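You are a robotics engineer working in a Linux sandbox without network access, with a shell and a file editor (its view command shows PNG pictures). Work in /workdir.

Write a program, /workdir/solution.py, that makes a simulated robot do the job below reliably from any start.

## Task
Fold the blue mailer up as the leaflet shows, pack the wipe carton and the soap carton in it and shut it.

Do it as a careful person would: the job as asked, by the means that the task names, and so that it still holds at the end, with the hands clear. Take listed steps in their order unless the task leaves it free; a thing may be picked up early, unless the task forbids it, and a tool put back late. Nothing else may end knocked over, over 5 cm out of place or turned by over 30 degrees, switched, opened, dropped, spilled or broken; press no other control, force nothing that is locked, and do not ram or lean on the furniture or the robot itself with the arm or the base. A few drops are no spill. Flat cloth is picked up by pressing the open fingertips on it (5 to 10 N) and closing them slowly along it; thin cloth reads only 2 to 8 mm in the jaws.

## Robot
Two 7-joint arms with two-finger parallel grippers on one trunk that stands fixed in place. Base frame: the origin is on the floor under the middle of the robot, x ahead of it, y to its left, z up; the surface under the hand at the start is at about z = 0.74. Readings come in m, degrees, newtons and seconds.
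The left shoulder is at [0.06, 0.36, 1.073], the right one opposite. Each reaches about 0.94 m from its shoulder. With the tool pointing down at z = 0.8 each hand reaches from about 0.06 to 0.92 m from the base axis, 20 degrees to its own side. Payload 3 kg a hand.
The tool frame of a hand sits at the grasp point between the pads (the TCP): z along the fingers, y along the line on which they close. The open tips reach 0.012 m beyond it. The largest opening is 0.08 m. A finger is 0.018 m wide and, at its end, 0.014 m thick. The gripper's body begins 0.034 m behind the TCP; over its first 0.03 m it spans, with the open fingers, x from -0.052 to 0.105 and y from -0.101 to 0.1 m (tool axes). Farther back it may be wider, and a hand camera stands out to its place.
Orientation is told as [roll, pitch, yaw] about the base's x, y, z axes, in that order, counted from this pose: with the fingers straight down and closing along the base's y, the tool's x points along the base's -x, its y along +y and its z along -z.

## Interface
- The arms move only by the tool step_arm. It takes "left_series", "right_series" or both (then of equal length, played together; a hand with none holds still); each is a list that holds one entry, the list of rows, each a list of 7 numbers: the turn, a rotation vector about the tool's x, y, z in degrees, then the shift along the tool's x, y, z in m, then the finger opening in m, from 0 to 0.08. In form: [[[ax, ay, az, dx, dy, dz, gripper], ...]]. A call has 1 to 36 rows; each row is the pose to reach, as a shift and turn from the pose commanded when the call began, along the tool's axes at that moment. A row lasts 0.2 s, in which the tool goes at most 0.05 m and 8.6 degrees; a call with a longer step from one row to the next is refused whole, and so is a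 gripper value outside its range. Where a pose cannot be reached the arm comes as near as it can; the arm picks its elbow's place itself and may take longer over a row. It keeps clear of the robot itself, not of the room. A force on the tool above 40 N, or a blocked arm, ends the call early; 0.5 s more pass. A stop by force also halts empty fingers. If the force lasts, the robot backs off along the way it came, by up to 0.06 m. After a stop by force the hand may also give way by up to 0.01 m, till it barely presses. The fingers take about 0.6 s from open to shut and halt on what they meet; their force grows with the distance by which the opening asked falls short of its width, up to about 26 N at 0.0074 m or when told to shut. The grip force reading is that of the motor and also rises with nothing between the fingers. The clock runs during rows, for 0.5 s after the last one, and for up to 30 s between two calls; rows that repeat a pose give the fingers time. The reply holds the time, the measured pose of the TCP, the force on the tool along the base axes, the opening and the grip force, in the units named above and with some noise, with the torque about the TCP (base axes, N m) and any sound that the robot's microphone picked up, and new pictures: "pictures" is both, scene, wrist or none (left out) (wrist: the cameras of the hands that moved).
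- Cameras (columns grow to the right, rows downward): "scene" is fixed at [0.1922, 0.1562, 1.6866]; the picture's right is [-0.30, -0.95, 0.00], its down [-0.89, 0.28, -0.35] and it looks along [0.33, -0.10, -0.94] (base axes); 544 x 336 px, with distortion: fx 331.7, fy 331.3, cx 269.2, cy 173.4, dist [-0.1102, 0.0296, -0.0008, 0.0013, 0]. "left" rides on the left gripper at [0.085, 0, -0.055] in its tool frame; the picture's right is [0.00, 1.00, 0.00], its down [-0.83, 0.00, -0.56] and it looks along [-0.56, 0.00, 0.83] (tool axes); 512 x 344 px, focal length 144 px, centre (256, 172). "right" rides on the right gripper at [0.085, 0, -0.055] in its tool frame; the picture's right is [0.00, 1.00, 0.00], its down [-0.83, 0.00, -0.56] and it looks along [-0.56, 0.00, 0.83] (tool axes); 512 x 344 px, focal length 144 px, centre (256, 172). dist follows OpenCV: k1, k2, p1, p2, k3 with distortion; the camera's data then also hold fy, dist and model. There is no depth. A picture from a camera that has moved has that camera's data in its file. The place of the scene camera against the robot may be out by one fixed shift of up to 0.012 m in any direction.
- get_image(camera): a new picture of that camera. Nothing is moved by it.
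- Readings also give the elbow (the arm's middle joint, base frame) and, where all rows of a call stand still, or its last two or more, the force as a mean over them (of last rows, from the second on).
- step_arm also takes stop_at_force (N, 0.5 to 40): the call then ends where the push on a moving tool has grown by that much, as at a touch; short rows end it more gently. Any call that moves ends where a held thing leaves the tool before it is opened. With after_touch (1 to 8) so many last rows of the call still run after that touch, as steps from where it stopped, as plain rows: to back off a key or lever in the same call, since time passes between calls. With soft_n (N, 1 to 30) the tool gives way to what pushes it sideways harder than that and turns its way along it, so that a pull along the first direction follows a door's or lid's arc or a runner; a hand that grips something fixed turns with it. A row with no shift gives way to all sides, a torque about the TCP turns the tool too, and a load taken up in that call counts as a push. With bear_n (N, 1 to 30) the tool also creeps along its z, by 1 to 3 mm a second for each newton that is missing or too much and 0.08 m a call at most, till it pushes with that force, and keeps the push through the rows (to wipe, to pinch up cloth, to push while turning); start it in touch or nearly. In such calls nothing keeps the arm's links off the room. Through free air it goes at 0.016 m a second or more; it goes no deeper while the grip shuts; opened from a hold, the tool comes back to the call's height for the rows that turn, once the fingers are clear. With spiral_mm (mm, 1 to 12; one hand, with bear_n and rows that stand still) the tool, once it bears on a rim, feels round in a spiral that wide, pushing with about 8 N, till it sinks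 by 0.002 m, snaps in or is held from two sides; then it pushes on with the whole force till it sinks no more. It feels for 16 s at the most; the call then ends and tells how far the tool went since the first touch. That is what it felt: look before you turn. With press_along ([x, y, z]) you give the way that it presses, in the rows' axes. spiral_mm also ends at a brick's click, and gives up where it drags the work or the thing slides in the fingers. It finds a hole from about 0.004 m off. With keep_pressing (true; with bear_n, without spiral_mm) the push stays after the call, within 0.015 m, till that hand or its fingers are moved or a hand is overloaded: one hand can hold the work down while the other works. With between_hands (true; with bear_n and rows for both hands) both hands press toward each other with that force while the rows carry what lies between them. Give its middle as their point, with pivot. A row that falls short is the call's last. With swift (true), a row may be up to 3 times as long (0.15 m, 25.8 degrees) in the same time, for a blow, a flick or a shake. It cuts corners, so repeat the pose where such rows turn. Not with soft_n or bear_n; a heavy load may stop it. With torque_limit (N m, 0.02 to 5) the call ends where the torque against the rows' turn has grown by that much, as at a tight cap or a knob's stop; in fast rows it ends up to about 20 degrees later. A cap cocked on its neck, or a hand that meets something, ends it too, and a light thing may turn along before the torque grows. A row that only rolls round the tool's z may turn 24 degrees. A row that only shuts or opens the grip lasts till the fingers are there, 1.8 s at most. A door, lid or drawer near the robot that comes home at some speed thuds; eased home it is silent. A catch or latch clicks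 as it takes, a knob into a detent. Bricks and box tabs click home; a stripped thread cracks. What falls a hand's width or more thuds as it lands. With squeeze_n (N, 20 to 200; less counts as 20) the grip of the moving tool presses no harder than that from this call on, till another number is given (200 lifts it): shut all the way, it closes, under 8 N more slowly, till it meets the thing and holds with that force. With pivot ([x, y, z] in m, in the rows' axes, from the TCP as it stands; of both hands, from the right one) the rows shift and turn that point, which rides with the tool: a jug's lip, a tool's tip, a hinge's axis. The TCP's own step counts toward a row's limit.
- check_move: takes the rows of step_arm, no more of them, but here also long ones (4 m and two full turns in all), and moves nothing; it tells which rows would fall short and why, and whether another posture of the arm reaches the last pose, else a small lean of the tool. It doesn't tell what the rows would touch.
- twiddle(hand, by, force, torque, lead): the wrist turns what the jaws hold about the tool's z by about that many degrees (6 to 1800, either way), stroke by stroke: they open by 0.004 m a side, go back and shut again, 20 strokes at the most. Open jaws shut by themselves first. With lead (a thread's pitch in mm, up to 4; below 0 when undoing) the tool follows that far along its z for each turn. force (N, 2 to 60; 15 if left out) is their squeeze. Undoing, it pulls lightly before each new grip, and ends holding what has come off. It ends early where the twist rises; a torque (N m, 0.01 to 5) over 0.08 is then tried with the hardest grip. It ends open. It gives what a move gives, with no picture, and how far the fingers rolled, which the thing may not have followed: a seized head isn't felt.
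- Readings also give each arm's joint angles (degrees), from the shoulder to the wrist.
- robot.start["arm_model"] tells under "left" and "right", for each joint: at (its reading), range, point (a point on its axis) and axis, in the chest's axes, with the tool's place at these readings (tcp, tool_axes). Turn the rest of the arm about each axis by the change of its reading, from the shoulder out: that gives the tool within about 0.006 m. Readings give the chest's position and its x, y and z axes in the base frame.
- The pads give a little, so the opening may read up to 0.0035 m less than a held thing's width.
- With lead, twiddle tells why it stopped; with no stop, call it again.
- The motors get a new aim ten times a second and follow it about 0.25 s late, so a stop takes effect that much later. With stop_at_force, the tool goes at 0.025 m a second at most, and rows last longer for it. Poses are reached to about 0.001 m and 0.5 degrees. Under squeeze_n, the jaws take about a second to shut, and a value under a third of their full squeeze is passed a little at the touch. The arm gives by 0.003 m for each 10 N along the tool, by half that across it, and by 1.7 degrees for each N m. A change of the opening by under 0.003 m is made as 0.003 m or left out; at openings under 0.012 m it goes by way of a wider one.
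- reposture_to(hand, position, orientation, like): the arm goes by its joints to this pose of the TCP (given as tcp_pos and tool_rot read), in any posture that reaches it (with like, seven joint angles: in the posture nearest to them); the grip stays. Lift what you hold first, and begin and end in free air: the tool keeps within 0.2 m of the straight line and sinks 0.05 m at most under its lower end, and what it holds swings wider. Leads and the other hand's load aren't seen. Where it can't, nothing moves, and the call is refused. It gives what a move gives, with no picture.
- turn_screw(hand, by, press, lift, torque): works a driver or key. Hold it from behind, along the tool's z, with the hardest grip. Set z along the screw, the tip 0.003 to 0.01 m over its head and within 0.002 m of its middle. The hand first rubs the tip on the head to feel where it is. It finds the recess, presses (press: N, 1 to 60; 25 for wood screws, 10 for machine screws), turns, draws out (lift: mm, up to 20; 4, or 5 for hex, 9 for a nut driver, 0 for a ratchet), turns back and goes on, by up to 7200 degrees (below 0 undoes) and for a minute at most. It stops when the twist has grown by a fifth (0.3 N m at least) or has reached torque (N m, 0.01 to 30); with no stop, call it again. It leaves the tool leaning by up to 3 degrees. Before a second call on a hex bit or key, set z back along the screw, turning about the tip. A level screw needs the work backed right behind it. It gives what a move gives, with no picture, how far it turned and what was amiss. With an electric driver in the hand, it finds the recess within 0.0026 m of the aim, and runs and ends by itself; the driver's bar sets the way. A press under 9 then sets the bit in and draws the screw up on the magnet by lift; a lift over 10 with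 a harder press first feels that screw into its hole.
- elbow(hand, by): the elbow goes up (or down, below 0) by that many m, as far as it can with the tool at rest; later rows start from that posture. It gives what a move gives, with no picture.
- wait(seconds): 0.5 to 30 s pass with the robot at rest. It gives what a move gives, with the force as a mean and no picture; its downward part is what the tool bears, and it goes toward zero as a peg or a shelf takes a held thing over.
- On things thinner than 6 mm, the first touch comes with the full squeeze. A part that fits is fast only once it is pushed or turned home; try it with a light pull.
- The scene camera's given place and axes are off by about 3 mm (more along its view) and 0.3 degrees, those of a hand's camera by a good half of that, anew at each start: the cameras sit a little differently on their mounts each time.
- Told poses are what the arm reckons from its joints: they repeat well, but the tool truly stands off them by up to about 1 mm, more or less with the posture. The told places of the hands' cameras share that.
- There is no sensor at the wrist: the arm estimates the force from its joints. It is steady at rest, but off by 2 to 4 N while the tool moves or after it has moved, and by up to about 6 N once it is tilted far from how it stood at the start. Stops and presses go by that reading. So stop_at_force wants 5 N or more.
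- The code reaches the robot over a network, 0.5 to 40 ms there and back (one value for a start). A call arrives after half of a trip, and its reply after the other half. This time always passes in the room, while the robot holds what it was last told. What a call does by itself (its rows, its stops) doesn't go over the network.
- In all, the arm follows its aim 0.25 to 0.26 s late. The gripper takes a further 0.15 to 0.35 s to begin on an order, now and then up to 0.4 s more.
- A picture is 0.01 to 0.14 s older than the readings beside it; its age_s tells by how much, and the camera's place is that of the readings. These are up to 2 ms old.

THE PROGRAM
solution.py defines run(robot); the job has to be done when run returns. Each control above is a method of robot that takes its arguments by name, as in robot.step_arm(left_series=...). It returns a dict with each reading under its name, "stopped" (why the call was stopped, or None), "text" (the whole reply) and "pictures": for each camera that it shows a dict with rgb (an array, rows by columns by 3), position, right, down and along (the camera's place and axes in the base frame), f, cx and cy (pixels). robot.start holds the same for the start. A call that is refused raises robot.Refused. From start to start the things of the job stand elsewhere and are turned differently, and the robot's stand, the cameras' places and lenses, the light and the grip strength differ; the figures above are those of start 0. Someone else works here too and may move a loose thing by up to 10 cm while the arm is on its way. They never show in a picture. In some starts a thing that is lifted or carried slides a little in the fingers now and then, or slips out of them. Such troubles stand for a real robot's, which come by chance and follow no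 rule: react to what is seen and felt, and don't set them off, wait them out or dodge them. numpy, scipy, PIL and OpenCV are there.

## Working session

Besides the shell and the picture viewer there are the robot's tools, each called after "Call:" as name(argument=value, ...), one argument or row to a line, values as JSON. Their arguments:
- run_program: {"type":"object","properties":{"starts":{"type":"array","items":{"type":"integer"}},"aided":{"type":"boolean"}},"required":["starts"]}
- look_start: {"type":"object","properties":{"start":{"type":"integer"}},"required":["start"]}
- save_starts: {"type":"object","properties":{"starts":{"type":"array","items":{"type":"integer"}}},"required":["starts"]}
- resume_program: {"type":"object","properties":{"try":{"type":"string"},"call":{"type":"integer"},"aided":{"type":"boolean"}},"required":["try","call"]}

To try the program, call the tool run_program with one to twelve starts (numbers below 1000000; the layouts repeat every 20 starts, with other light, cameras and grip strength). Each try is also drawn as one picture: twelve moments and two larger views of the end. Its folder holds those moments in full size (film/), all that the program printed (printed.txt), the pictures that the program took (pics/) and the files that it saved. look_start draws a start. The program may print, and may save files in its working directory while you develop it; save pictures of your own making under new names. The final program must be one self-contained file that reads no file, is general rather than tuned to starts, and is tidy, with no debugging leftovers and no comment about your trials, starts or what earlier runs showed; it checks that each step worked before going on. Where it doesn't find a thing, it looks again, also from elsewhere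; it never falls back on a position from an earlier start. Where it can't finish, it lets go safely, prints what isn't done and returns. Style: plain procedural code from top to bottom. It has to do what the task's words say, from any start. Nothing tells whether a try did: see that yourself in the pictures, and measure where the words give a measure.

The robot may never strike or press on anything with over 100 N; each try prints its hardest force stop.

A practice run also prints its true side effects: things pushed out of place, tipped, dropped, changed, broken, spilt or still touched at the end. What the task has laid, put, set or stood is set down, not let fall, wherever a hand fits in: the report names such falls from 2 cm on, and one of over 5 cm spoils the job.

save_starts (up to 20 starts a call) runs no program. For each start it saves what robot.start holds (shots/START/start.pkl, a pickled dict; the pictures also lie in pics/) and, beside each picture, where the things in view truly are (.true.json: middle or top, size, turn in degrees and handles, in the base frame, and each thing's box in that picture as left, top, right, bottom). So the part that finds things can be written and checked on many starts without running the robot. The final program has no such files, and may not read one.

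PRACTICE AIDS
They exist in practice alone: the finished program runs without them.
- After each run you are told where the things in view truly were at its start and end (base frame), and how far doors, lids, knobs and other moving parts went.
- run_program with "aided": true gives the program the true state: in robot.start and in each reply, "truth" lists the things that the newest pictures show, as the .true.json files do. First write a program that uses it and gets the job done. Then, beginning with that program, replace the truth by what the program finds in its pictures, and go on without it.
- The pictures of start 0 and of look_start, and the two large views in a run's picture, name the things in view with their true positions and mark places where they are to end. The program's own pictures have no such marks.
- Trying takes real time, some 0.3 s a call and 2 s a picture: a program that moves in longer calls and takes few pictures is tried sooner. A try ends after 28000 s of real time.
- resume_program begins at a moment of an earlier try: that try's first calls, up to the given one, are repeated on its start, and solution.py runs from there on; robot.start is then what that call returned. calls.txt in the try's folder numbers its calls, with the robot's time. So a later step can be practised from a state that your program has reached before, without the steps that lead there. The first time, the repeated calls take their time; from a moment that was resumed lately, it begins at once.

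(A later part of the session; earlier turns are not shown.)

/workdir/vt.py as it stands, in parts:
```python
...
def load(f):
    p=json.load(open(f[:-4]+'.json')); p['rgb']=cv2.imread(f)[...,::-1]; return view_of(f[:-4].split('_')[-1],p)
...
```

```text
truly, at the end (base frame, m): blue mailer left wall top middle [0.422, 0.1, 0.805], turned to 89.2 degrees (shut 90.0, open 0.0); blue mailer right wall top middle [0.424, -0.101, 0.805], turned to 87.6 degrees (shut 90.0, open 0.0); blue mailer left lid wing middle [0.418, 0.091, 0.795], turned to 90.8 degrees (shut 90.0, open 0.0); blue mailer right lid wing middle [0.42, -0.093, 0.795], turned to 89.9 degrees (shut 90.0, open 0.0); blue mailer left outer wall middle [0.422, 0.103, 0.773], turned to 89.6 degrees (shut 90.0, open 0.0); blue mailer right outer wall middle [0.424, -0.104, 0.773], turned to 89.6 degrees (shut 90.0, open 0.0); blue mailer right inner wall middle [0.424, -0.097, 0.774], turned to 91.7 degrees (shut 90.0, open 0.0); blue mailer lid middle [0.425, -0.001, 0.818], turned to 77.1 degrees (shut 90.0, open 0.0); blue mailer tuck flap middle [0.363, -0.001, 0.803], turned to 99.5 degrees (shut 90.0, open 0.0); blue mailer front wall middle [0.359, -0.001, 0.773], turned to 89.3 degrees (shut 90.0, open 0.0); blue mailer back wall middle [0.486, 0.0, 0.773], turned to 90.8 degrees (shut 90.0, open 0.0); yellow t-shirt middle [0.571, 0.499, 0.772], its own corners (two of the hem, then the upper outer ends) [[0.492, 0.495, 0.741], [0.564, 0.503, 0.741], [0.62, 0.401, 0.741], [0.516, 0.576, 0.741]], the middle of its top edge [0.655, 0.477, 0.745], 20% lying open
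truly, parts that move: blue mailer right wall top turns from 90 (shut) to 0 (open) degrees: 0 at the start, -0.3 to 94.7 on the way, 87.6 at the end; blue mailer right inner wall turns from 90 (shut) to 0 (open) degrees: 0 at the start, 0 to 110.5 on the way, 91.7 at the end; blue mailer right back ear turns from 90 (shut) to 0 (open) degrees: 0 at the start, -3.1 to 142.6 on the way, 89.6 at the end; blue mailer right outer wall turns from 90 (shut) to 0 (open) degrees: 0 at the start, 0 to 90 on the way, 89.6 at the end; blue mailer left wall top turns from 90 (shut) to 0 (open) degrees: 0 at the start, -0.3 to 98.2 on the way, 89.2 at the end; blue mailer left inner wall turns from 90 (shut) to 0 (open) degrees: 0 at the start, 0 to 109.4 on the way, 90.1 at the end; blue mailer left outer wall turns from 90 (shut) to 0 (open) degrees: 0 at the start, 0 to 90 on the way, 89.6 at the end; blue mailer left front ear turns from 90 (shut) to 0 (open) degrees: -0 at the start, -12.6 to 143.5 on the way, 89.6 at the end
slid -1.0 slid 2.0 Stopped: it did not work in five tries. Not done: shut the lid.
lid 77.1 77.1

start 281: the program ran to its end; ended at 758 s after 343 calls; force stops 0; side effects: none; picture: runs/070_start281/film.png
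truly, at the start (base frame, m): blue mailer middle [0.437, -0.04, 0.741], turned -78.0 degrees; wipe carton middle [0.692, 0.226, 0.749], turned 105.0 degrees; blue mailer inside top [0.441, -0.039, 0.743], turned -78.0 degrees; soap carton middle [0.655, -0.265, 0.749], turned 4.0 degrees; blue mailer right wall top middle [0.472, -0.206, 0.741], turned to 0.0 degrees (shut 90.0, open 0.0); blue mailer right inner wall middle [0.479, -0.24, 0.741], turned to 0.0 degrees (shut 90.0, open 0.0); blue mailer right outer wall middle [0.465, -0.172, 0.741], turned to 0.0 degrees (shut 90.0, open 0.0); blue mailer right back ear middle [0.556, -0.147, 0.741], turned to 0.0 degrees (shut 90.0, open 0.0); blue mailer right front ear middle [0.371, -0.185, 0.741], turned to -0.0 degrees (shut 90.0, open 0.0); blue mailer right lid wing middle [0.647, -0.114, 0.741], turned to 0.0 degrees (shut 90.0, open 0.0); blue mailer left lid wing middle [0.6, 0.112, 0.741], turned to 0.0 degrees (shut 90.0, open 0.0); blue mailer back wall middle [0.531, -0.02, 0.741], turned to -0.0 degrees (shut 90.0, open 0.0); blue mailer front wall middle [0.344, -0.06, 0.741], turned to 0.0 degrees (shut 90.0, open 0.0); blue mailer left back ear middle [0.503, 0.105, 0.741], turned to 0.0 degrees (shut 90.0, open 0.0); yellow t-shirt middle [0.571, 0.4, 0.772], its own corners (two of the hem, then the upper outer ends) [[0.492, 0.395, 0.741], [0.564, 0.404, 0.741], [0.62, 0.301, 0.741], [0.516, 0.476, 0.741]], the middle of its top edge [0.655, 0.377, 0.745], 20% lying open; blue mailer left inner wall middle [0.395, 0.16, 0.741], turned to 0.0 degrees (shut 90.0, open 0.0)
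truly, at the end (base frame, m): blue mailer right wall top middle [0.441, -0.095, 0.805], turned to 87.8 degrees (shut 90.0, open 0.0); blue mailer left wall top middle [0.441, 0.105, 0.805], turned to 89.0 degrees (shut 90.0, open 0.0); blue mailer right outer wall middle [0.441, -0.099, 0.773], turned to 89.6 degrees (shut 90.0, open 0.0); blue mailer left outer wall middle [0.441, 0.108, 0.773], turned to 89.6 degrees (shut 90.0, open 0.0); blue mailer right inner wall middle [0.441, -0.091, 0.774], turned to 91.5 degrees (shut 90.0, open 0.0); blue mailer right lid wing middle [0.441, -0.087, 0.779], turned to 89.9 degrees (shut 90.0, open 0.0); blue mailer left inner wall middle [0.441, 0.101, 0.774], turned to 90.4 degrees (shut 90.0, open 0.0); yellow t-shirt middle [0.571, 0.4, 0.772], its own corners (two of the hem, then the upper outer ends) [[0.492, 0.395, 0.741], [0.564, 0.404, 0.741], [0.62, 0.301, 0.741], [0.516, 0.476, 0.741]], the middle of its top edge [0.655, 0.377, 0.745], 20% lying open; blue mailer lid middle [0.441, 0.005, 0.802], turned to 90.9 degrees (shut 90.0, open 0.0); blue mailer front wall middle [0.377, 0.005, 0.773], turned to 89.3 degrees (shut 90.0, open 0.0); blue mailer back wall middle [0.504, 0.005, 0.773], turned to 91.2 degrees (shut 90.0, open 0.0)
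truly, parts that move: blue mailer right wall top turns from 90 (shut) to 0 (open) degrees: 0 at the start, -0.3 to 97.3 on the way, 87.8 at the end; blue mailer right inner wall turns from 90 (shut) to 0 (open) degrees: 0 at the start, 0 to 110.1 on the way, 91.5 at the end; blue mailer right outer wall turns from 90 (shut) to 0 (open) degrees: 0 at the start, 0 to 90.4 on the way, 89.6 at the end; blue mailer right back ear turns from 90 (shut) to 0 (open) degrees: 0 at the start, -1.2 to 144.3 on the way, 89.6 at the end; blue mailer right front ear turns from 90 (shut) to 0 (open) degrees: -0 at the start, -14.7 to 143.6 on the way, 89.5 at the end; blue mailer right lid wing turns from 90 (shut) to 0 (open) degrees: 0 at the start, 0 to 154.8 on the way, 89.9 at the end; blue mailer left lid wing turns from 90 (shut) to 0 (open) degrees: 0 at the start, 0 to 155.4 on the way, 90.2 at the end; blue mailer back wall turns from 90 (shut) to 0 (open) degrees: -0 at the start, -0 to 136.5 on the way, 91.2 at the end
slid -3.5 slid 1.0 The mailer is folded, packed and shut.
lid 90.9 90.9

start 284: the program ran to its end; ended at 961 s after 468 calls; force stops 0; side effects: none; picture: runs/070_start284/film.png
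truly, at the start (base frame, m): blue mailer middle [0.432, -0.017, 0.741], turned -80.0 degrees; wipe carton middle [0.589, 0.221, 0.749], turned -157.0 degrees; blue mailer inside top [0.436, -0.016, 0.743], turned -80.0 degrees; soap carton middle [0.623, -0.259, 0.749], turned -78.0 degrees; blue mailer left back ear middle [0.502, 0.126, 0.741], turned to 0.0 degrees (shut 90.0, open 0.0); blue mailer right back ear middle [0.548, -0.127, 0.741], turned to 0.0 degrees (shut 90.0, open 0.0); blue mailer left lid wing middle [0.6, 0.13, 0.741], turned to 0.0 degrees (shut 90.0, open 0.0); blue mailer right inner wall middle [0.468, -0.218, 0.741], turned to 0.0 degrees (shut 90.0, open 0.0); blue mailer right lid wing middle [0.64, -0.097, 0.741], turned to 0.0 degrees (shut 90.0, open 0.0); blue mailer right wall top middle [0.462, -0.184, 0.741], turned to 0.0 degrees (shut 90.0, open 0.0); yellow t-shirt middle [0.571, 0.4, 0.772], its own corners (two of the hem, then the upper outer ends) [[0.492, 0.395, 0.741], [0.564, 0.404, 0.741], [0.62, 0.301, 0.741], [0.516, 0.476, 0.741]], the middle of its top edge [0.655, 0.377, 0.745], 20% lying open; blue mailer left inner wall middle [0.396, 0.184, 0.741], turned to 0.0 degrees (shut 90.0, open 0.0); blue mailer left wall top middle [0.402, 0.15, 0.741], turned to 0.0 degrees (shut 90.0, open 0.0); blue mailer right outer wall middle [0.456, -0.15, 0.741], turned to 0.0 degrees (shut 90.0, open 0.0); blue mailer left outer wall middle [0.409, 0.116, 0.741], turned to 0.0 degrees (shut 90.0, open 0.0); blue mailer lid middle [0.619, 0.016, 0.741], turned to -0.0 degrees (shut 90.0, open 0.0)
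truly, at the end (base frame, m): blue mailer right wall top middle [0.427, -0.099, 0.805], turned to 88.8 degrees (shut 90.0, open 0.0); blue mailer left wall top middle [0.425, 0.102, 0.805], turned to 90.1 degrees (shut 90.0, open 0.0); blue mailer right lid wing middle [0.423, -0.09, 0.795], turned to 90.2 degrees (shut 90.0, open 0.0); blue mailer left lid wing middle [0.421, 0.094, 0.795], turned to 89.7 degrees (shut 90.0, open 0.0); blue mailer right outer wall middle [0.427, -0.102, 0.773], turned to 89.6 degrees (shut 90.0, open 0.0); blue mailer left outer wall middle [0.425, 0.105, 0.773], turned to 89.6 degrees (shut 90.0, open 0.0); blue mailer left inner wall middle [0.425, 0.098, 0.773], turned to 89.3 degrees (shut 90.0, open 0.0); yellow t-shirt middle [0.571, 0.4, 0.772], its own corners (two of the hem, then the upper outer ends) [[0.492, 0.395, 0.741], [0.564, 0.404, 0.741], [0.62, 0.301, 0.741], [0.516, 0.476, 0.741]], the middle of its top edge [0.655, 0.377, 0.745], 20% lying open; blue mailer lid middle [0.429, 0.002, 0.817], turned to 77.3 degrees (shut 90.0, open 0.0); blue mailer tuck flap middle [0.366, 0.001, 0.802], turned to 99.3 degrees (shut 90.0, open 0.0); blue mailer front wall middle [0.362, 0.001, 0.773], turned to 89.3 degrees (shut 90.0, open 0.0)
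truly, parts that move: blue mailer left back ear turns from 90 (shut) to 0 (open) degrees: 0 at the start, -3 to 143.5 on the way, 89.6 at the end; blue mailer right back ear turns from 90 (shut) to 0 (open) degrees: 0 at the start, -1.2 to 144.1 on the way, 89.6 at the end; blue mailer left lid wing turns from 90 (shut) to 0 (open) degrees: 0 at the start, 0 to 154.4 on the way, 89.7 at the end; blue mailer right inner wall turns from 90 (shut) to 0 (open) degrees: 0 at the start, 0 to 105 on the way, 90.5 at the end; blue mailer right lid wing turns from 90 (shut) to 0 (open) degrees: 0 at the start, 0 to 155.6 on the way, 90.2 at the end; blue mailer right wall top turns from 90 (shut) to 0 (open) degrees: 0 at the start, -0.4 to 95 on the way, 88.8 at the end; blue mailer left inner wall turns from 90 (shut) to 0 (open) degrees: 0 at the start, 0 to 106 on the way, 89.3 at the end; blue mailer left wall top turns from 90 (shut) to 0 (open) degrees: 0 at the start, -0.3 to 98.1 on the way, 90.1 at the end
slid -1.0 slid -0.5  !268 stopped in row 6 (right hand): the held thing left the tool
Trying to pack the soap carton: stopped in row 6 (right hand): the held thing left the tool; the commanded pose is now the measured one
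slid 1.5 Stopped: it did not work in five tries. Not done: shut the lid.
lid 77.3 77.3

start 285: the program ran to its end; ended at 966 s after 461 calls; force stops 2, the hardest at 40 N; side effects: none; picture: runs/070_start285/film.png
truly, at the start (base frame, m): blue mailer middle [0.448, 0.064, 0.741], turned -94.0 degrees; wipe carton middle [0.628, 0.271, 0.749], turned -6.0 degrees; blue mailer inside top [0.452, 0.063, 0.743], turned -94.0 degrees; soap carton middle [0.682, -0.211, 0.749], turned -59.0 degrees; blue mailer left back ear middle [0.55, 0.186, 0.741], turned to 0.0 degrees (shut 90.0, open 0.0); blue mailer left wall top middle [0.459, 0.233, 0.741], turned to 0.0 degrees (shut 90.0, open 0.0); blue mailer left outer wall middle [0.457, 0.198, 0.741], turned to 0.0 degrees (shut 90.0, open 0.0); blue mailer left inner wall middle [0.461, 0.267, 0.741], turned to 0.0 degrees (shut 90.0, open 0.0); blue mailer left lid wing middle [0.646, 0.166, 0.741], turned to 0.0 degrees (shut 90.0, open 0.0); blue mailer back wall middle [0.543, 0.057, 0.741], turned to -0.0 degrees (shut 90.0, open 0.0); blue mailer left front ear middle [0.362, 0.198, 0.741], turned to -0.0 degrees (shut 90.0, open 0.0); yellow t-shirt middle [0.571, 0.45, 0.772], its own corners (two of the hem, then the upper outer ends) [[0.492, 0.445, 0.741], [0.564, 0.454, 0.741], [0.62, 0.351, 0.741], [0.516, 0.526, 0.741]], the middle of its top edge [0.655, 0.427, 0.745], 20% lying open; blue mailer lid middle [0.637, 0.051, 0.741], turned to 0.0 degrees (shut 90.0, open 0.0); blue mailer front wall middle [0.353, 0.07, 0.741], turned to 0.0 degrees (shut 90.0, open 0.0); blue mailer right lid wing middle [0.63, -0.064, 0.741], turned to 0.0 degrees (shut 90.0, open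 0.0); blue mailer right back ear middle [0.533, -0.071, 0.741], turned to 0.0 degrees (shut 90.0, open 0.0)
truly, at the end (base frame, m): blue mailer left wall top middle [0.423, 0.101, 0.805], turned to 90.1 degrees (shut 90.0, open 0.0); blue mailer right wall top middle [0.426, -0.099, 0.805], turned to 89.2 degrees (shut 90.0, open 0.0); blue mailer left lid wing middle [0.419, 0.093, 0.795], turned to 90.3 degrees (shut 90.0, open 0.0); blue mailer right lid wing middle [0.422, -0.091, 0.795], turned to 90.6 degrees (shut 90.0, open 0.0); blue mailer left outer wall middle [0.423, 0.105, 0.773], turned to 89.6 degrees (shut 90.0, open 0.0); blue mailer right outer wall middle [0.426, -0.102, 0.773], turned to 89.6 degrees (shut 90.0, open 0.0); blue mailer lid middle [0.427, 0.001, 0.818], turned to 77.0 degrees (shut 90.0, open 0.0); blue mailer tuck flap middle [0.365, 0.0, 0.803], turned to 99.5 degrees (shut 90.0, open 0.0); blue mailer front wall middle [0.36, 0.0, 0.773], turned to 89.4 degrees (shut 90.0, open 0.0); yellow t-shirt middle [0.571, 0.45, 0.772], its own corners (two of the hem, then the upper outer ends) [[0.492, 0.445, 0.741], [0.564, 0.454, 0.741], [0.62, 0.351, 0.741], [0.516, 0.526, 0.741]], the middle of its top edge [0.655, 0.427, 0.745], 20% lying open
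truly, parts that move: blue mailer left back ear turns from 90 (shut) to 0 (open) degrees: 0 at the start, -3.2 to 143.6 on the way, 89.6 at the end; blue mailer left wall top turns from 90 (shut) to 0 (open) degrees: 0 at the start, -0.3 to 99.1 on the way, 90.1 at the end; blue mailer left outer wall turns from 90 (shut) to 0 (open) degrees: 0 at the start, 0 to 90.4 on the way, 89.6 at the end; blue mailer left inner wall turns from 90 (shut) to 0 (open) degrees: 0 at the start, 0 to 107 on the way, 89.2 at the end; blue mailer left lid wing turns from 90 (shut) to 0 (open) degrees: 0 at the start, 0 to 155.1 on the way, 90.3 at the end; blue mailer back wall turns from 90 (shut) to 0 (open) degrees: -0 at the start, -0 to 136.7 on the way, 90.7 at the end; blue mailer left front ear turns from 90 (shut) to 0 (open) degrees: -0 at the start, -14.8 to 145.4 on the way, 89.6 at the end; blue mailer lid turns from 90 (shut) to 0 (open) degrees: 0 at the start, -5.7 to 88 on the way, 77 at the end
 !198 stopped in row 1 (left hand): the held thing left the tool
 !237 stopped in row 5 (left hand): the held thing left the tool
Trying to pack the wipe carton: stopped in row 5 (left hand): the held thing left the tool; the commanded pose is now the measured one
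 !239 stopped in row 3 (left hand): F at 40 N 
 !240 stopped in row 3 (left hand): F at 40 N 
slid 0.5 slid 2.5 Stopped: it did not work in five tries. Not done: shut the lid.
lid 77.0 77.0

start 288: the program ran to its end; ended at 918 s after 424 calls; force stops 0; side effects: none; picture: runs/070_start288/film.png
truly, at the start (base frame, m): blue mailer middle [0.384, -0.018, 0.741], turned -110.0 degrees; wipe carton middle [0.623, 0.216, 0.749], turned 16.0 degrees; blue mailer inside top [0.387, -0.019, 0.743], turned -110.0 degrees; soap carton middle [0.57, -0.274, 0.749], turned 134.0 degrees; blue mailer left back ear middle [0.516, 0.071, 0.741], turned to 0.0 degrees (shut 90.0, open 0.0); blue mailer left lid wing middle [0.602, 0.026, 0.741], turned to 0.0 degrees (shut 90.0, open 0.0); blue mailer right lid wing middle [0.523, -0.192, 0.741], turned to 0.0 degrees (shut 90.0, open 0.0); blue mailer left inner wall middle [0.453, 0.174, 0.741], turned to 0.0 degrees (shut 90.0, open 0.0); blue mailer left wall top middle [0.442, 0.142, 0.741], turned to 0.0 degrees (shut 90.0, open 0.0); blue mailer right back ear middle [0.428, -0.171, 0.741], turned to 0.0 degrees (shut 90.0, open 0.0); blue mailer left outer wall middle [0.43, 0.109, 0.741], turned to 0.0 degrees (shut 90.0, open 0.0); blue mailer lid middle [0.562, -0.083, 0.741], turned to 0.0 degrees (shut 90.0, open 0.0); blue mailer tuck flap middle [0.646, -0.113, 0.742], turned to -0.0 degrees (shut 90.0, open 0.0); yellow t-shirt middle [0.521, 0.4, 0.772], its own corners (two of the hem, then the upper outer ends) [[0.442, 0.395, 0.741], [0.514, 0.404, 0.741], [0.57, 0.301, 0.741], [0.466, 0.476, 0.741]], the middle of its top edge [0.605, 0.377, 0.745], 20% lying open; mailer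 leaflet middle [0.836, -0.04, 0.873], turned -90.0 degrees; blue mailer back wall middle [0.473, -0.05, 0.741], turned to 0.0 degrees (shut 90.0, open 0.0)
truly, at the end (base frame, m): blue mailer right wall top middle [0.429, -0.1, 0.805], turned to 87.7 degrees (shut 90.0, open 0.0); blue mailer left wall top middle [0.428, 0.1, 0.805], turned to 89.0 degrees (shut 90.0, open 0.0); blue mailer right lid wing middle [0.424, -0.092, 0.794], turned to 90.3 degrees (shut 90.0, open 0.0); blue mailer left lid wing middle [0.424, 0.092, 0.794], turned to 89.4 degrees (shut 90.0, open 0.0); blue mailer right outer wall middle [0.429, -0.104, 0.773], turned to 89.6 degrees (shut 90.0, open 0.0); blue mailer left outer wall middle [0.428, 0.104, 0.773], turned to 89.6 degrees (shut 90.0, open 0.0); blue mailer left inner wall middle [0.428, 0.096, 0.774], turned to 90.3 degrees (shut 90.0, open 0.0); yellow t-shirt middle [0.521, 0.4, 0.772], its own corners (two of the hem, then the upper outer ends) [[0.442, 0.395, 0.741], [0.514, 0.404, 0.741], [0.57, 0.301, 0.741], [0.466, 0.476, 0.741]], the middle of its top edge [0.605, 0.377, 0.745], 20% lying open; blue mailer lid middle [0.43, 0.0, 0.817], turned to 77.3 degrees (shut 90.0, open 0.0); blue mailer tuck flap middle [0.368, 0.0, 0.802], turned to 99.4 degrees (shut 90.0, open 0.0); blue mailer front wall middle [0.364, 0.0, 0.773], turned to 89.3 degrees (shut 90.0, open 0.0)
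truly, parts that move: blue mailer left back ear turns from 90 (shut) to 0 (open) degrees: 0 at the start, -3 to 142.9 on the way, 89.6 at the end; blue mailer left lid wing turns from 90 (shut) to 0 (open) degrees: 0 at the start, 0 to 154.5 on the way, 89.4 at the end; blue mailer right lid wing turns from 90 (shut) to 0 (open) degrees: 0 at the start, 0 to 155.2 on the way, 90.3 at the end; blue mailer left inner wall turns from 90 (shut) to 0 (open) degrees: 0 at the start, 0 to 109.8 on the way, 90.3 at the end; blue mailer left wall top turns from 90 (shut) to 0 (open) degrees: 0 at the start, -0.3 to 97.9 on the way, 89 at the end; blue mailer right back ear turns from 90 (shut) to 0 (open) degrees: 0 at the start, -1.2 to 142.9 on the way, 89.6 at the end; blue mailer left outer wall turns from 90 (shut) to 0 (open) degrees: 0 at the start, 0 to 90 on the way, 89.6 at the end; blue mailer lid turns from 90 (shut) to 0 (open) degrees: 0 at the start, -3.3 to 88.3 on the way, 77.3 at the end
slid -4.0 slid 0.0 Stopped: it did not work in five tries. Not done: shut the lid.
lid 77.3 77.3

start 289: the program ran to its end; ended at 975 s after 447 calls; force stops 0; side effects: none; picture: runs/070_start289/film.png
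truly, at the start (base frame, m): blue mailer middle [0.39, 0.02, 0.741], turned -96.0 degrees; wipe carton middle [0.553, 0.263, 0.749], turned 18.0 degrees; blue mailer inside top [0.394, 0.019, 0.743], turned -96.0 degrees; soap carton middle [0.586, -0.223, 0.749], turned 156.0 degrees; blue mailer right lid wing middle [0.566, -0.117, 0.741], turned to 0.0 degrees (shut 90.0, open 0.0); blue mailer left inner wall middle [0.413, 0.222, 0.741], turned to 0.0 degrees (shut 90.0, open 0.0); blue mailer left back ear middle [0.498, 0.137, 0.741], turned to 0.0 degrees (shut 90.0, open 0.0); blue mailer left wall top middle [0.409, 0.188, 0.741], turned to 0.0 degrees (shut 90.0, open 0.0); blue mailer right back ear middle [0.469, -0.119, 0.741], turned to 0.0 degrees (shut 90.0, open 0.0); blue mailer left outer wall middle [0.405, 0.154, 0.741], turned to 0.0 degrees (shut 90.0, open 0.0); yellow t-shirt middle [0.521, 0.45, 0.772], its own corners (two of the hem, then the upper outer ends) [[0.442, 0.445, 0.741], [0.514, 0.454, 0.741], [0.57, 0.351, 0.741], [0.466, 0.526, 0.741]], the middle of its top edge [0.605, 0.427, 0.745], 20% lying open; blue mailer left lid wing middle [0.592, 0.113, 0.741], turned to 0.0 degrees (shut 90.0, open 0.0); blue mailer lid middle [0.578, -0.002, 0.741], turned to -0.0 degrees (shut 90.0, open 0.0); blue mailer tuck flap middle [0.668, -0.012, 0.741], turned to -0.0 degrees (shut 90.0, open 0.0); blue mailer back wall middle [0.485, 0.009, 0.741], turned to -0.0 degrees (shut 90.0, open 0.0); blue mailer right wall top middle [0.371, -0.149, 0.741], turned to 0.0 degrees (shut 90.0, open 0.0)
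truly, at the end (base frame, m): blue mailer left wall top middle [0.423, 0.103, 0.805], turned to 89.5 degrees (shut 90.0, open 0.0); blue mailer right wall top middle [0.431, -0.097, 0.805], turned to 87.6 degrees (shut 90.0, open 0.0); blue mailer left lid wing middle [0.42, 0.094, 0.795], turned to 91.2 degrees (shut 90.0, open 0.0); blue mailer right lid wing middle [0.426, -0.089, 0.795], turned to 90.8 degrees (shut 90.0, open 0.0); blue mailer left outer wall middle [0.423, 0.106, 0.773], turned to 89.6 degrees (shut 90.0, open 0.0); blue mailer right outer wall middle [0.431, -0.101, 0.773], turned to 89.6 degrees (shut 90.0, open 0.0); blue mailer left inner wall middle [0.424, 0.099, 0.774], turned to 89.8 degrees (shut 90.0, open 0.0); blue mailer lid middle [0.429, 0.003, 0.818], turned to 76.9 degrees (shut 90.0, open 0.0); yellow t-shirt middle [0.521, 0.45, 0.772], its own corners (two of the hem, then the upper outer ends) [[0.442, 0.445, 0.741], [0.514, 0.454, 0.741], [0.57, 0.351, 0.741], [0.466, 0.526, 0.741]], the middle of its top edge [0.605, 0.427, 0.745], 20% lying open; blue mailer tuck flap middle [0.367, 0.001, 0.803], turned to 99.5 degrees (shut 90.0, open 0.0); blue mailer front wall middle [0.363, 0.0, 0.773], turned to 89.3 degrees (shut 90.0, open 0.0)
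truly, parts that move: blue mailer right lid wing turns from 90 (shut) to 0 (open) degrees: 0 at the start, 0 to 155.9 on the way, 90.8 at the end; blue mailer left inner wall turns from 90 (shut) to 0 (open) degrees: 0 at the start, 0 to 106.9 on the way, 89.8 at the end; blue mailer left back ear turns from 90 (shut) to 0 (open) degrees: 0 at the start, -3 to 143.6 on the way, 89.6 at the end; blue mailer left wall top turns from 90 (shut) to 0 (open) degrees: 0 at the start, -0.3 to 98 on the way, 89.5 at the end; blue mailer right back ear turns from 90 (shut) to 0 (open) degrees: 0 at the start, -1.2 to 143 on the way, 89.6 at the end; blue mailer left outer wall turns from 90 (shut) to 0 (open) degrees: 0 at the start, 0 to 89.9 on the way, 89.6 at the end; blue mailer left lid wing turns from 90 (shut) to 0 (open) degrees: 0 at the start, 0 to 156.7 on the way, 91.2 at the end; blue mailer lid turns from 90 (shut) to 0 (open) degrees: -0 at the start, -3.7 to 88 on the way, 76.9 at the end
slid -0.5 slid 2.0 Stopped: it did not work in five tries. Not done: shut the lid.
lid 76.9 76.9

start 293: the program ran to its end; ended at 844 s after 413 calls; force stops 0; side effects: none; picture: runs/070_start293/film.png
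truly, at the start (base frame, m): blue mailer middle [0.399, -0.025, 0.741], turned -105.0 degrees; wipe carton middle [0.624, 0.166, 0.749], turned 2.0 degrees; blue mailer inside top [0.403, -0.026, 0.743], turned -105.0 degrees; soap carton middle [0.621, -0.301, 0.749], turned -15.0 degrees; blue mailer right back ear middle [0.458, -0.173, 0.741], turned to 0.0 degrees (shut 90.0, open 0.0); blue mailer right inner wall middle [0.348, -0.222, 0.741], turned to 0.0 degrees (shut 90.0, open 0.0); blue mailer right lid wing middle [0.555, -0.185, 0.741], turned to 0.0 degrees (shut 90.0, open 0.0); blue mailer right wall top middle [0.356, -0.189, 0.741], turned to 0.0 degrees (shut 90.0, open 0.0); blue mailer right outer wall middle [0.365, -0.155, 0.741], turned to 0.0 degrees (shut 90.0, open 0.0); yellow t-shirt middle [0.521, 0.349, 0.772], its own corners (two of the hem, then the upper outer ends) [[0.442, 0.345, 0.741], [0.514, 0.353, 0.741], [0.57, 0.251, 0.741], [0.466, 0.426, 0.741]], the middle of its top edge [0.605, 0.327, 0.745], 20% lying open; blue mailer left inner wall middle [0.451, 0.173, 0.741], turned to 0.0 degrees (shut 90.0, open 0.0); blue mailer left back ear middle [0.523, 0.076, 0.741], turned to 0.0 degrees (shut 90.0, open 0.0); blue mailer left wall top middle [0.442, 0.14, 0.741], turned to 0.0 degrees (shut 90.0, open 0.0); blue mailer left outer wall middle [0.433, 0.106, 0.741], turned to 0.0 degrees (shut 90.0, open 0.0); blue mailer back wall middle [0.492, -0.049, 0.741], turned to -0.0 degrees (shut 90.0, open 0.0); blue mailer left lid wing middle [0.613, 0.039, 0.741], turned to 0.0 degrees (shut 90.0, open 0.0)
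truly, at the end (base frame, m): blue mailer right wall top middle [0.426, -0.101, 0.805], turned to 88.6 degrees (shut 90.0, open 0.0); blue mailer left wall top middle [0.424, 0.1, 0.805], turned to 89.1 degrees (shut 90.0, open 0.0); yellow t-shirt middle [0.521, 0.349, 0.771], its own corners (two of the hem, then the upper outer ends) [[0.442, 0.345, 0.741], [0.514, 0.353, 0.741], [0.57, 0.251, 0.741], [0.466, 0.426, 0.741]], the middle of its top edge [0.605, 0.327, 0.745], 20% lying open; blue mailer right outer wall middle [0.426, -0.104, 0.773], turned to 89.6 degrees (shut 90.0, open 0.0); blue mailer left outer wall middle [0.424, 0.103, 0.773], turned to 89.6 degrees (shut 90.0, open 0.0); blue mailer right lid wing middle [0.425, -0.092, 0.78], turned to 90.4 degrees (shut 90.0, open 0.0); blue mailer left lid wing middle [0.423, 0.092, 0.78], turned to 90.2 degrees (shut 90.0, open 0.0); blue mailer right inner wall middle [0.426, -0.097, 0.774], turned to 90.8 degrees (shut 90.0, open 0.0); blue mailer left inner wall middle [0.424, 0.096, 0.774], turned to 90.2 degrees (shut 90.0, open 0.0); blue mailer lid middle [0.425, 0.0, 0.804], turned to 89.4 degrees (shut 90.0, open 0.0); blue mailer tuck flap middle [0.363, -0.001, 0.775], turned to 90.3 degrees (shut 90.0, open 0.0); blue mailer front wall middle [0.36, -0.001, 0.773], turned to 89.3 degrees (shut 90.0, open 0.0); folded yellow t-shirt middle [0.548, 0.61, 0.771], turned -89.0 degrees; folded yellow t-shirt middle [0.558, 0.614, 0.75], turned -91.0 degrees; mailer leaflet middle [0.837, -0.073, 0.873], turned -89.0 degrees
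truly, parts that move: blue mailer right back ear turns from 90 (shut) to 0 (open) degrees: 0 at the start, -1.2 to 143.3 on the way, 89.6 at the end; blue mailer right inner wall turns from 90 (shut) to 0 (open) degrees: 0 at the start, 0 to 106.5 on the way, 90.8 at the end; blue mailer right lid wing turns from 90 (shut) to 0 (open) degrees: 0 at the start, 0 to 155.6 on the way, 90.4 at the end; blue mailer right wall top turns from 90 (shut) to 0 (open) degrees: 0 at the start, -0.4 to 97.4 on the way, 88.6 at the end; blue mailer right outer wall turns from 90 (shut) to 0 (open) degrees: 0 at the start, 0 to 89.9 on the way, 89.6 at the end; blue mailer left inner wall turns from 90 (shut) to 0 (open) degrees: 0 at the start, 0 to 106.9 on the way, 90.2 at the end; blue mailer left back ear turns from 90 (shut) to 0 (open) degrees: 0 at the start, -3.1 to 143.4 on the way, 89.6 at the end; blue mailer left wall top turns from 90 (shut) to 0 (open) degrees: 0 at the start, -0.3 to 98.4 on the way, 89.1 at the end
slid -2.0 slid 3.0 The mailer is folded, packed and shut.
lid 89.4 89.4

start 295: the program ran to its end; ended at 790 s after 365 calls; force stops 0; side effects: none; picture: runs/070_start295/film.png
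truly, at the start (base frame, m): blue mailer middle [0.521, 0.033, 0.741], turned -94.0 degrees; wipe carton middle [0.698, 0.233, 0.749], turned -3.0 degrees; blue mailer inside top [0.525, 0.033, 0.743], turned -94.0 degrees; soap carton middle [0.724, -0.223, 0.749], turned 115.0 degrees; blue mailer right inner wall middle [0.508, -0.171, 0.741], turned to 0.0 degrees (shut 90.0, open 0.0); blue mailer right wall top middle [0.51, -0.137, 0.741], turned to 0.0 degrees (shut 90.0, open 0.0); blue mailer right outer wall middle [0.512, -0.102, 0.741], turned to 0.0 degrees (shut 90.0, open 0.0); blue mailer right back ear middle [0.607, -0.101, 0.741], turned to 0.0 degrees (shut 90.0, open 0.0); blue mailer right front ear middle [0.419, -0.089, 0.741], turned to -0.0 degrees (shut 90.0, open 0.0); blue mailer left inner wall middle [0.533, 0.237, 0.741], turned to 0.0 degrees (shut 90.0, open 0.0); blue mailer left wall top middle [0.531, 0.203, 0.741], turned to 0.0 degrees (shut 90.0, open 0.0); blue mailer left front ear middle [0.435, 0.167, 0.741], turned to -0.0 degrees (shut 90.0, open 0.0); blue mailer left outer wall middle [0.529, 0.168, 0.741], turned to 0.0 degrees (shut 90.0, open 0.0); blue mailer right lid wing middle [0.704, -0.094, 0.741], turned to 0.0 degrees (shut 90.0, open 0.0); blue mailer left back ear middle [0.623, 0.156, 0.741], turned to 0.0 degrees (shut 90.0, open 0.0); blue mailer front wall middle [0.425, 0.039, 0.741], turned to 0.0 degrees (shut 90.0, open 0.0)
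truly, at the end (base frame, m): blue mailer right wall top middle [0.434, -0.07, 0.805], turned to 87.9 degrees (shut 90.0, open 0.0); blue mailer left wall top middle [0.434, 0.13, 0.805], turned to 89.5 degrees (shut 90.0, open 0.0); blue mailer right outer wall middle [0.434, -0.073, 0.773], turned to 89.6 degrees (shut 90.0, open 0.0); blue mailer left outer wall middle [0.434, 0.134, 0.773], turned to 89.6 degrees (shut 90.0, open 0.0); blue mailer right inner wall middle [0.434, -0.066, 0.774], turned to 91.5 degrees (shut 90.0, open 0.0); blue mailer left lid wing middle [0.433, 0.122, 0.779], turned to 90.5 degrees (shut 90.0, open 0.0); blue mailer left inner wall middle [0.434, 0.126, 0.774], turned to 89.8 degrees (shut 90.0, open 0.0); blue mailer lid middle [0.434, 0.03, 0.802], turned to 90.7 degrees (shut 90.0, open 0.0); yellow t-shirt middle [0.621, 0.45, 0.772], its own corners (two of the hem, then the upper outer ends) [[0.542, 0.445, 0.741], [0.614, 0.454, 0.741], [0.67, 0.351, 0.741], [0.566, 0.526, 0.741]], the middle of its top edge [0.705, 0.427, 0.745], 20% lying open; blue mailer front wall middle [0.369, 0.03, 0.773], turned to 89.3 degrees (shut 90.0, open 0.0); blue mailer back wall middle [0.497, 0.03, 0.773], turned to 91.1 degrees (shut 90.0, open 0.0)
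truly, parts that move: blue mailer right inner wall turns from 90 (shut) to 0 (open) degrees: 0 at the start, 0 to 108.7 on the way, 91.5 at the end; blue mailer right wall top turns from 90 (shut) to 0 (open) degrees: 0 at the start, -0.4 to 93.2 on the way, 87.9 at the end; blue mailer right outer wall turns from 90 (shut) to 0 (open) degrees: 0 at the start, 0 to 90.5 on the way, 89.6 at the end; blue mailer right back ear turns from 90 (shut) to 0 (open) degrees: 0 at the start, -1.2 to 143.4 on the way, 89.6 at the end; blue mailer right front ear turns from 90 (shut) to 0 (open) degrees: -0 at the start, -13.5 to 144.2 on the way, 89.5 at the end; blue mailer left inner wall turns from 90 (shut) to 0 (open) degrees: 0 at the start, 0 to 107.8 on the way, 89.8 at the end; blue mailer left wall top turns from 90 (shut) to 0 (open) degrees: 0 at the start, -0.5 to 97.4 on the way, 89.5 at the end; blue mailer left front ear turns from 90 (shut) to 0 (open) degrees: -0 at the start, -13.5 to 142.9 on the way, 89.6 at the end
slid -1.5 slid 1.0 The mailer is folded, packed and shut.
lid 90.7 90.7

start 297: the program ran to its end; ended at 793 s after 374 calls; force stops 0; side effects: none; picture: runs/070_start297/film.png
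truly, at the start (base frame, m): blue mailer middle [0.458, 0.027, 0.741], turned -109.0 degrees; wipe carton middle [0.642, 0.2, 0.749], turned -64.0 degrees; blue mailer inside top [0.462, 0.026, 0.743], turned -109.0 degrees; soap carton middle [0.648, -0.26, 0.749], turned -12.0 degrees; blue mailer left inner wall middle [0.523, 0.221, 0.741], turned to 0.0 degrees (shut 90.0, open 0.0); blue mailer left wall top middle [0.512, 0.188, 0.741], turned to 0.0 degrees (shut 90.0, open 0.0); yellow t-shirt middle [0.571, 0.4, 0.772], its own corners (two of the hem, then the upper outer ends) [[0.492, 0.395, 0.741], [0.564, 0.404, 0.741], [0.62, 0.301, 0.741], [0.516, 0.476, 0.741]], the middle of its top edge [0.655, 0.377, 0.745], 20% lying open; blue mailer left outer wall middle [0.501, 0.155, 0.741], turned to 0.0 degrees (shut 90.0, open 0.0); blue mailer left back ear middle [0.588, 0.119, 0.741], turned to 0.0 degrees (shut 90.0, open 0.0); blue mailer right lid wing middle [0.602, -0.143, 0.741], turned to 0.0 degrees (shut 90.0, open 0.0); blue mailer right back ear middle [0.507, -0.125, 0.741], turned to 0.0 degrees (shut 90.0, open 0.0); blue mailer left front ear middle [0.41, 0.179, 0.741], turned to -0.0 degrees (shut 90.0, open 0.0); blue mailer left lid wing middle [0.676, 0.076, 0.741], turned to 0.0 degrees (shut 90.0, open 0.0); blue mailer right inner wall middle [0.393, -0.166, 0.741], turned to 0.0 degrees (shut 90.0, open 0.0); blue mailer right wall top middle [0.404, -0.134, 0.741], turned to 0.0 degrees (shut 90.0, open 0.0); blue mailer right outer wall middle [0.415, -0.101, 0.741], turned to 0.0 degrees (shut 90.0, open 0.0)
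truly, at the end (base frame, m): blue mailer right wall top middle [0.435, -0.105, 0.805], turned to 86.9 degrees (shut 90.0, open 0.0); blue mailer left wall top middle [0.435, 0.096, 0.805], turned to 89.7 degrees (shut 90.0, open 0.0); blue mailer right outer wall middle [0.435, -0.108, 0.773], turned to 89.6 degrees (shut 90.0, open 0.0); blue mailer left outer wall middle [0.435, 0.099, 0.773], turned to 89.6 degrees (shut 90.0, open 0.0); blue mailer right inner wall middle [0.435, -0.101, 0.774], turned to 92.4 degrees (shut 90.0, open 0.0); blue mailer left lid wing middle [0.435, 0.087, 0.78], turned to 90.7 degrees (shut 90.0, open 0.0); blue mailer left inner wall middle [0.435, 0.092, 0.774], turned to 89.6 degrees (shut 90.0, open 0.0); yellow t-shirt middle [0.571, 0.4, 0.772], its own corners (two of the hem, then the upper outer ends) [[0.492, 0.395, 0.741], [0.564, 0.404, 0.741], [0.62, 0.301, 0.741], [0.516, 0.476, 0.741]], the middle of its top edge [0.655, 0.377, 0.745], 20% lying open; blue mailer lid middle [0.435, -0.004, 0.803], turned to 90.1 degrees (shut 90.0, open 0.0); blue mailer front wall middle [0.37, -0.004, 0.773], turned to 89.3 degrees (shut 90.0, open 0.0); blue mailer back wall middle [0.498, -0.005, 0.773], turned to 91.1 degrees (shut 90.0, open 0.0)
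truly, parts that move: blue mailer left inner wall turns from 90 (shut) to 0 (open) degrees: 0 at the start, 0 to 104.9 on the way, 89.6 at the end; blue mailer left wall top turns from 90 (shut) to 0 (open) degrees: 0 at the start, -0.3 to 98 on the way, 89.7 at the end; blue mailer left outer wall turns from 90 (shut) to 0 (open) degrees: 0 at the start, 0 to 90.1 on the way, 89.6 at the end; blue mailer left back ear turns from 90 (shut) to 0 (open) degrees: 0 at the start, -2.8 to 143.8 on the way, 89.6 at the end; blue mailer right lid wing turns from 90 (shut) to 0 (open) degrees: 0 at the start, 0 to 156.4 on the way, 91 at the end; blue mailer right back ear turns from 90 (shut) to 0 (open) degrees: 0 at the start, -1.2 to 144.6 on the way, 89.6 at the end; blue mailer left front ear turns from 90 (shut) to 0 (open) degrees: -0 at the start, -12.8 to 142.6 on the way, 89.6 at the end; blue mailer left lid wing turns from 90 (shut) to 0 (open) degrees: 0 at the start, 0 to 156 on the way, 90.7 at the end
slid 1.5 slid 1.0 The mailer is folded, packed and shut.
lid 90.1 90.1

start 298: the program ran to its end; ended at 971 s after 447 calls; force stops 0; side effects: none; picture: runs/070_start298/film.png
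truly, at the start (base frame, m): blue mailer middle [0.419, 0.086, 0.741], turned -104.0 degrees; wipe carton middle [0.641, 0.313, 0.749], turned 44.0 degrees; blue mailer inside top [0.423, 0.085, 0.743], turned -104.0 degrees; soap carton middle [0.57, -0.182, 0.749], turned 164.0 degrees; blue mailer left inner wall middle [0.468, 0.284, 0.741], turned to 0.0 degrees (shut 90.0, open 0.0); yellow t-shirt middle [0.521, 0.5, 0.772], its own corners (two of the hem, then the upper outer ends) [[0.442, 0.495, 0.741], [0.514, 0.504, 0.741], [0.57, 0.401, 0.741], [0.466, 0.576, 0.741]], the middle of its top edge [0.605, 0.477, 0.745], 20% lying open; blue mailer left wall top middle [0.459, 0.251, 0.741], turned to 0.0 degrees (shut 90.0, open 0.0); blue mailer left outer wall middle [0.451, 0.217, 0.741], turned to 0.0 degrees (shut 90.0, open 0.0); blue mailer left front ear middle [0.358, 0.233, 0.741], turned to -0.0 degrees (shut 90.0, open 0.0); blue mailer left back ear middle [0.541, 0.188, 0.741], turned to 0.0 degrees (shut 90.0, open 0.0); blue mailer right lid wing middle [0.577, -0.072, 0.742], turned to 0.0 degrees (shut 90.0, open 0.0); blue mailer right back ear middle [0.48, -0.062, 0.741], turned to 0.0 degrees (shut 90.0, open 0.0); blue mailer tuck flap middle [0.691, 0.019, 0.742], turned to -0.0 degrees (shut 90.0, open 0.0); blue mailer lid middle [0.603, 0.041, 0.742], turned to 0.0 degrees (shut 90.0, open 0.0); blue mailer left lid wing middle [0.632, 0.153, 0.742], turned to 0.0 degrees (shut 90.0, open 0.0); mailer leaflet middle [0.839, 0.063, 0.873], turned -91.0 degrees
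truly, at the end (base frame, m): blue mailer right wall top middle [0.43, -0.1, 0.805], turned to 88.0 degrees (shut 90.0, open 0.0); blue mailer left wall top middle [0.424, 0.101, 0.805], turned to 88.9 degrees (shut 90.0, open 0.0); blue mailer right lid wing middle [0.425, -0.091, 0.795], turned to 90.6 degrees (shut 90.0, open 0.0); blue mailer left lid wing middle [0.42, 0.092, 0.795], turned to 90.0 degrees (shut 90.0, open 0.0); blue mailer right outer wall middle [0.43, -0.103, 0.773], turned to 89.6 degrees (shut 90.0, open 0.0); blue mailer left outer wall middle [0.424, 0.104, 0.773], turned to 89.6 degrees (shut 90.0, open 0.0); blue mailer lid middle [0.429, 0.0, 0.818], turned to 76.7 degrees (shut 90.0, open 0.0); blue mailer tuck flap middle [0.367, -0.001, 0.803], turned to 99.6 degrees (shut 90.0, open 0.0); blue mailer front wall middle [0.363, -0.001, 0.773], turned to 89.3 degrees (shut 90.0, open 0.0); yellow t-shirt middle [0.521, 0.5, 0.772], its own corners (two of the hem, then the upper outer ends) [[0.442, 0.495, 0.741], [0.514, 0.504, 0.741], [0.57, 0.401, 0.741], [0.466, 0.576, 0.741]], the middle of its top edge [0.605, 0.477, 0.745], 20% lying open
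truly, parts that move: blue mailer left inner wall turns from 90 (shut) to 0 (open) degrees: 0 at the start, 0 to 110.3 on the way, 90.4 at the end; blue mailer left wall top turns from 90 (shut) to 0 (open) degrees: 0 at the start, -0.2 to 98.2 on the way, 88.9 at the end; blue mailer left outer wall turns from 90 (shut) to 0 (open) degrees: 0 at the start, -0.3 to 90 on the way, 89.6 at the end; blue mailer left front ear turns from 90 (shut) to 0 (open) degrees: -0 at the start, -15.7 to 142.1 on the way, 89.6 at the end; blue mailer left back ear turns from 90 (shut) to 0 (open) degrees: 0 at the start, -1.2 to 143.8 on the way, 89.6 at the end; blue mailer right lid wing turns from 90 (shut) to 0 (open) degrees: 0 at the start, 0 to 155.9 on the way, 90.6 at the end; blue mailer right back ear turns from 90 (shut) to 0 (open) degrees: 0 at the start, -2.9 to 145 on the way, 89.6 at the end; blue mailer tuck flap turns from 90 (shut) to 0 (open) degrees: -0 at the start, -1.3 to 155.2 on the way, 99.6 at the end
slid 2.0 slid 4.5 Stopped: it did not work in five tries. Not done: shut the lid.
lid 76.7 76.7
```

```bash
cd /workdir && cat > t26.py <<'E'
import pickle,glob,numpy as np,sys
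for d in sorted(glob.glob('runs/'+sys.argv[1])):
    L,ST=pickle.load(open(d+'/log.pkl','rb'))
    E=[e for e in L if any(w.startswith('shut_lid') for w in e['w']) and not any(w.startswith('get_ready') for w in e['w'])]; k=0
    for i,e in enumerate(E):
        if i+1==len(E) or E[i+1]['n']-e['n']>3:
            p=E[i-1]; A=p['a'].T; c=lambda e,n:A@(1000*np.array(e['tr'][n]['centre'])-e['o']); tip=A@(1000*np.array(p['r']['left_tcp_pos'])-p['o'])
            nxt=[x for x in L if x['n']>e['n']+4]; k+=1
            if k<3: print(d[5:8]+d[14:],e['n'],'z%.1f u%.0f F%.0f box%.0f tf %.1f %.1f fw %.1f bw %.1f wipe %.0f->%.0f l%.1f'%(tip[2]-12,tip[0]-c(p,'blue mailer')[0],p['r']['left_ft_force'][2],c(p,'blue mailer')[0],p['tr']['tf'],e['tr']['tf'],p['tr']['fw'],p['tr']['bw'],(c(E[0],'wipe carton')-c(E[0],'blue mailer'))[0],(c(e,'wipe carton')-c(e,'blue mailer'))[0],(nxt or [e])[0]['tr']['l']))
E
python3 t26.py '070*'; python3 - <<'E'
import re,glob
print(open('/workdir/runs/070_start289/calls.txt').read().splitlines()[360:372])
E
```

```text
070262 383 z67.9 u-38 F4 box-17 tf 95.2 100.1 fw 89.5 bw 91.2 wipe 5->4 l75.8
070262 398 z67.7 u-54 F3 box0 tf 92.8 99.7 fw 89.3 bw 90.8 wipe 5->4 l76.7
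070272 372 z67.6 u-37 F6 box-18 tf 94.5 99.7 fw 89.4 bw 91.2 wipe 4->3 l76.3
070272 390 z67.5 u-55 F3 box1 tf 91.9 99.8 fw 89.3 bw 90.7 wipe 5->4 l76.4
070280 379 z68.0 u-33 F3 box-21 tf 94.5 99.8 fw 89.5 bw 91.2 wipe 4->1 l76.3
070280 397 z67.4 u-54 F1 box0 tf 92.4 99.5 fw 89.3 bw 90.7 wipe 4->1 l76.9
070281 337 z67.7 u-38 F4 box-17 tf 94.0 90.5 fw 89.3 bw 91.2 wipe 4->4 l90.9
070284 396 z67.9 u-35 F6 box-20 tf 93.2 100.0 fw 89.3 bw 91.2 wipe 3->4 l76.0
070284 411 z66.8 u-54 F3 box-0 tf 91.3 99.4 fw 89.3 bw 90.9 wipe 3->4 l77.0
070285 389 z67.8 u-33 F7 box-22 tf 95.2 99.7 fw 89.6 bw 91.1 wipe 3->2 l76.3
070285 407 z67.3 u-54 F2 box-0 tf 92.2 99.3 fw 89.3 bw 90.7 wipe 4->3 l77.2
070288 352 z67.7 u-38 F4 box-16 tf 85.3 85.3 fw 89.4 bw 91.2 wipe 4->4 l76.6
070288 367 z67.3 u-56 F3 box1 tf 91.6 99.2 fw 89.3 bw 90.9 wipe 4->4 l77.4
070289 378 z68.2 u-37 F5 box-17 tf 94.0 100.0 fw 89.4 bw 91.2 wipe 4->3 l76.1
070289 393 z67.4 u-54 F2 box0 tf 91.7 99.6 fw 89.3 bw 91.0 wipe 5->4 l76.8
070293 407 z68.3 u-35 F8 box-20 tf 95.6 90.3 fw 89.6 bw 91.1 wipe 4->4 l89.4
070295 359 z68.0 u-36 F6 box-19 tf 94.2 90.2 fw 89.4 bw 91.2 wipe 5->3 l90.7
070297 350 z67.5 u-32 F5 box-23 tf 94.0 100.0 fw 89.4 bw 91.2 wipe 4->4 l75.9
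070297 368 z67.4 u-53 F3 box-1 tf 91.9 90.1 fw 89.3 bw 90.8 wipe 4->4 l90.1
070298 375 z68.1 u-34 F6 box-20 tf 93.9 99.9 fw 89.3 bw 91.2 wipe 3->2 l76.2
070298 393 z67.3 u-54 F4 box-1 tf 91.7 99.4 fw 89.3 bw 91.0 wipe 4->3 l77.2
['361 772.0 s step_arm', '362 772.0 s get_image', '363 772.0 s get_image', '364 772.1 s get_image', '365 781.0 s step_arm', '366 781.0 s get_image', '367 781.0 s get_image', '368 784.7 s step_arm', '369 785.7 s step_arm', '370 787.2 s step_arm', '371 788.7 s step_arm', '372 790.9 s step_arm']
```

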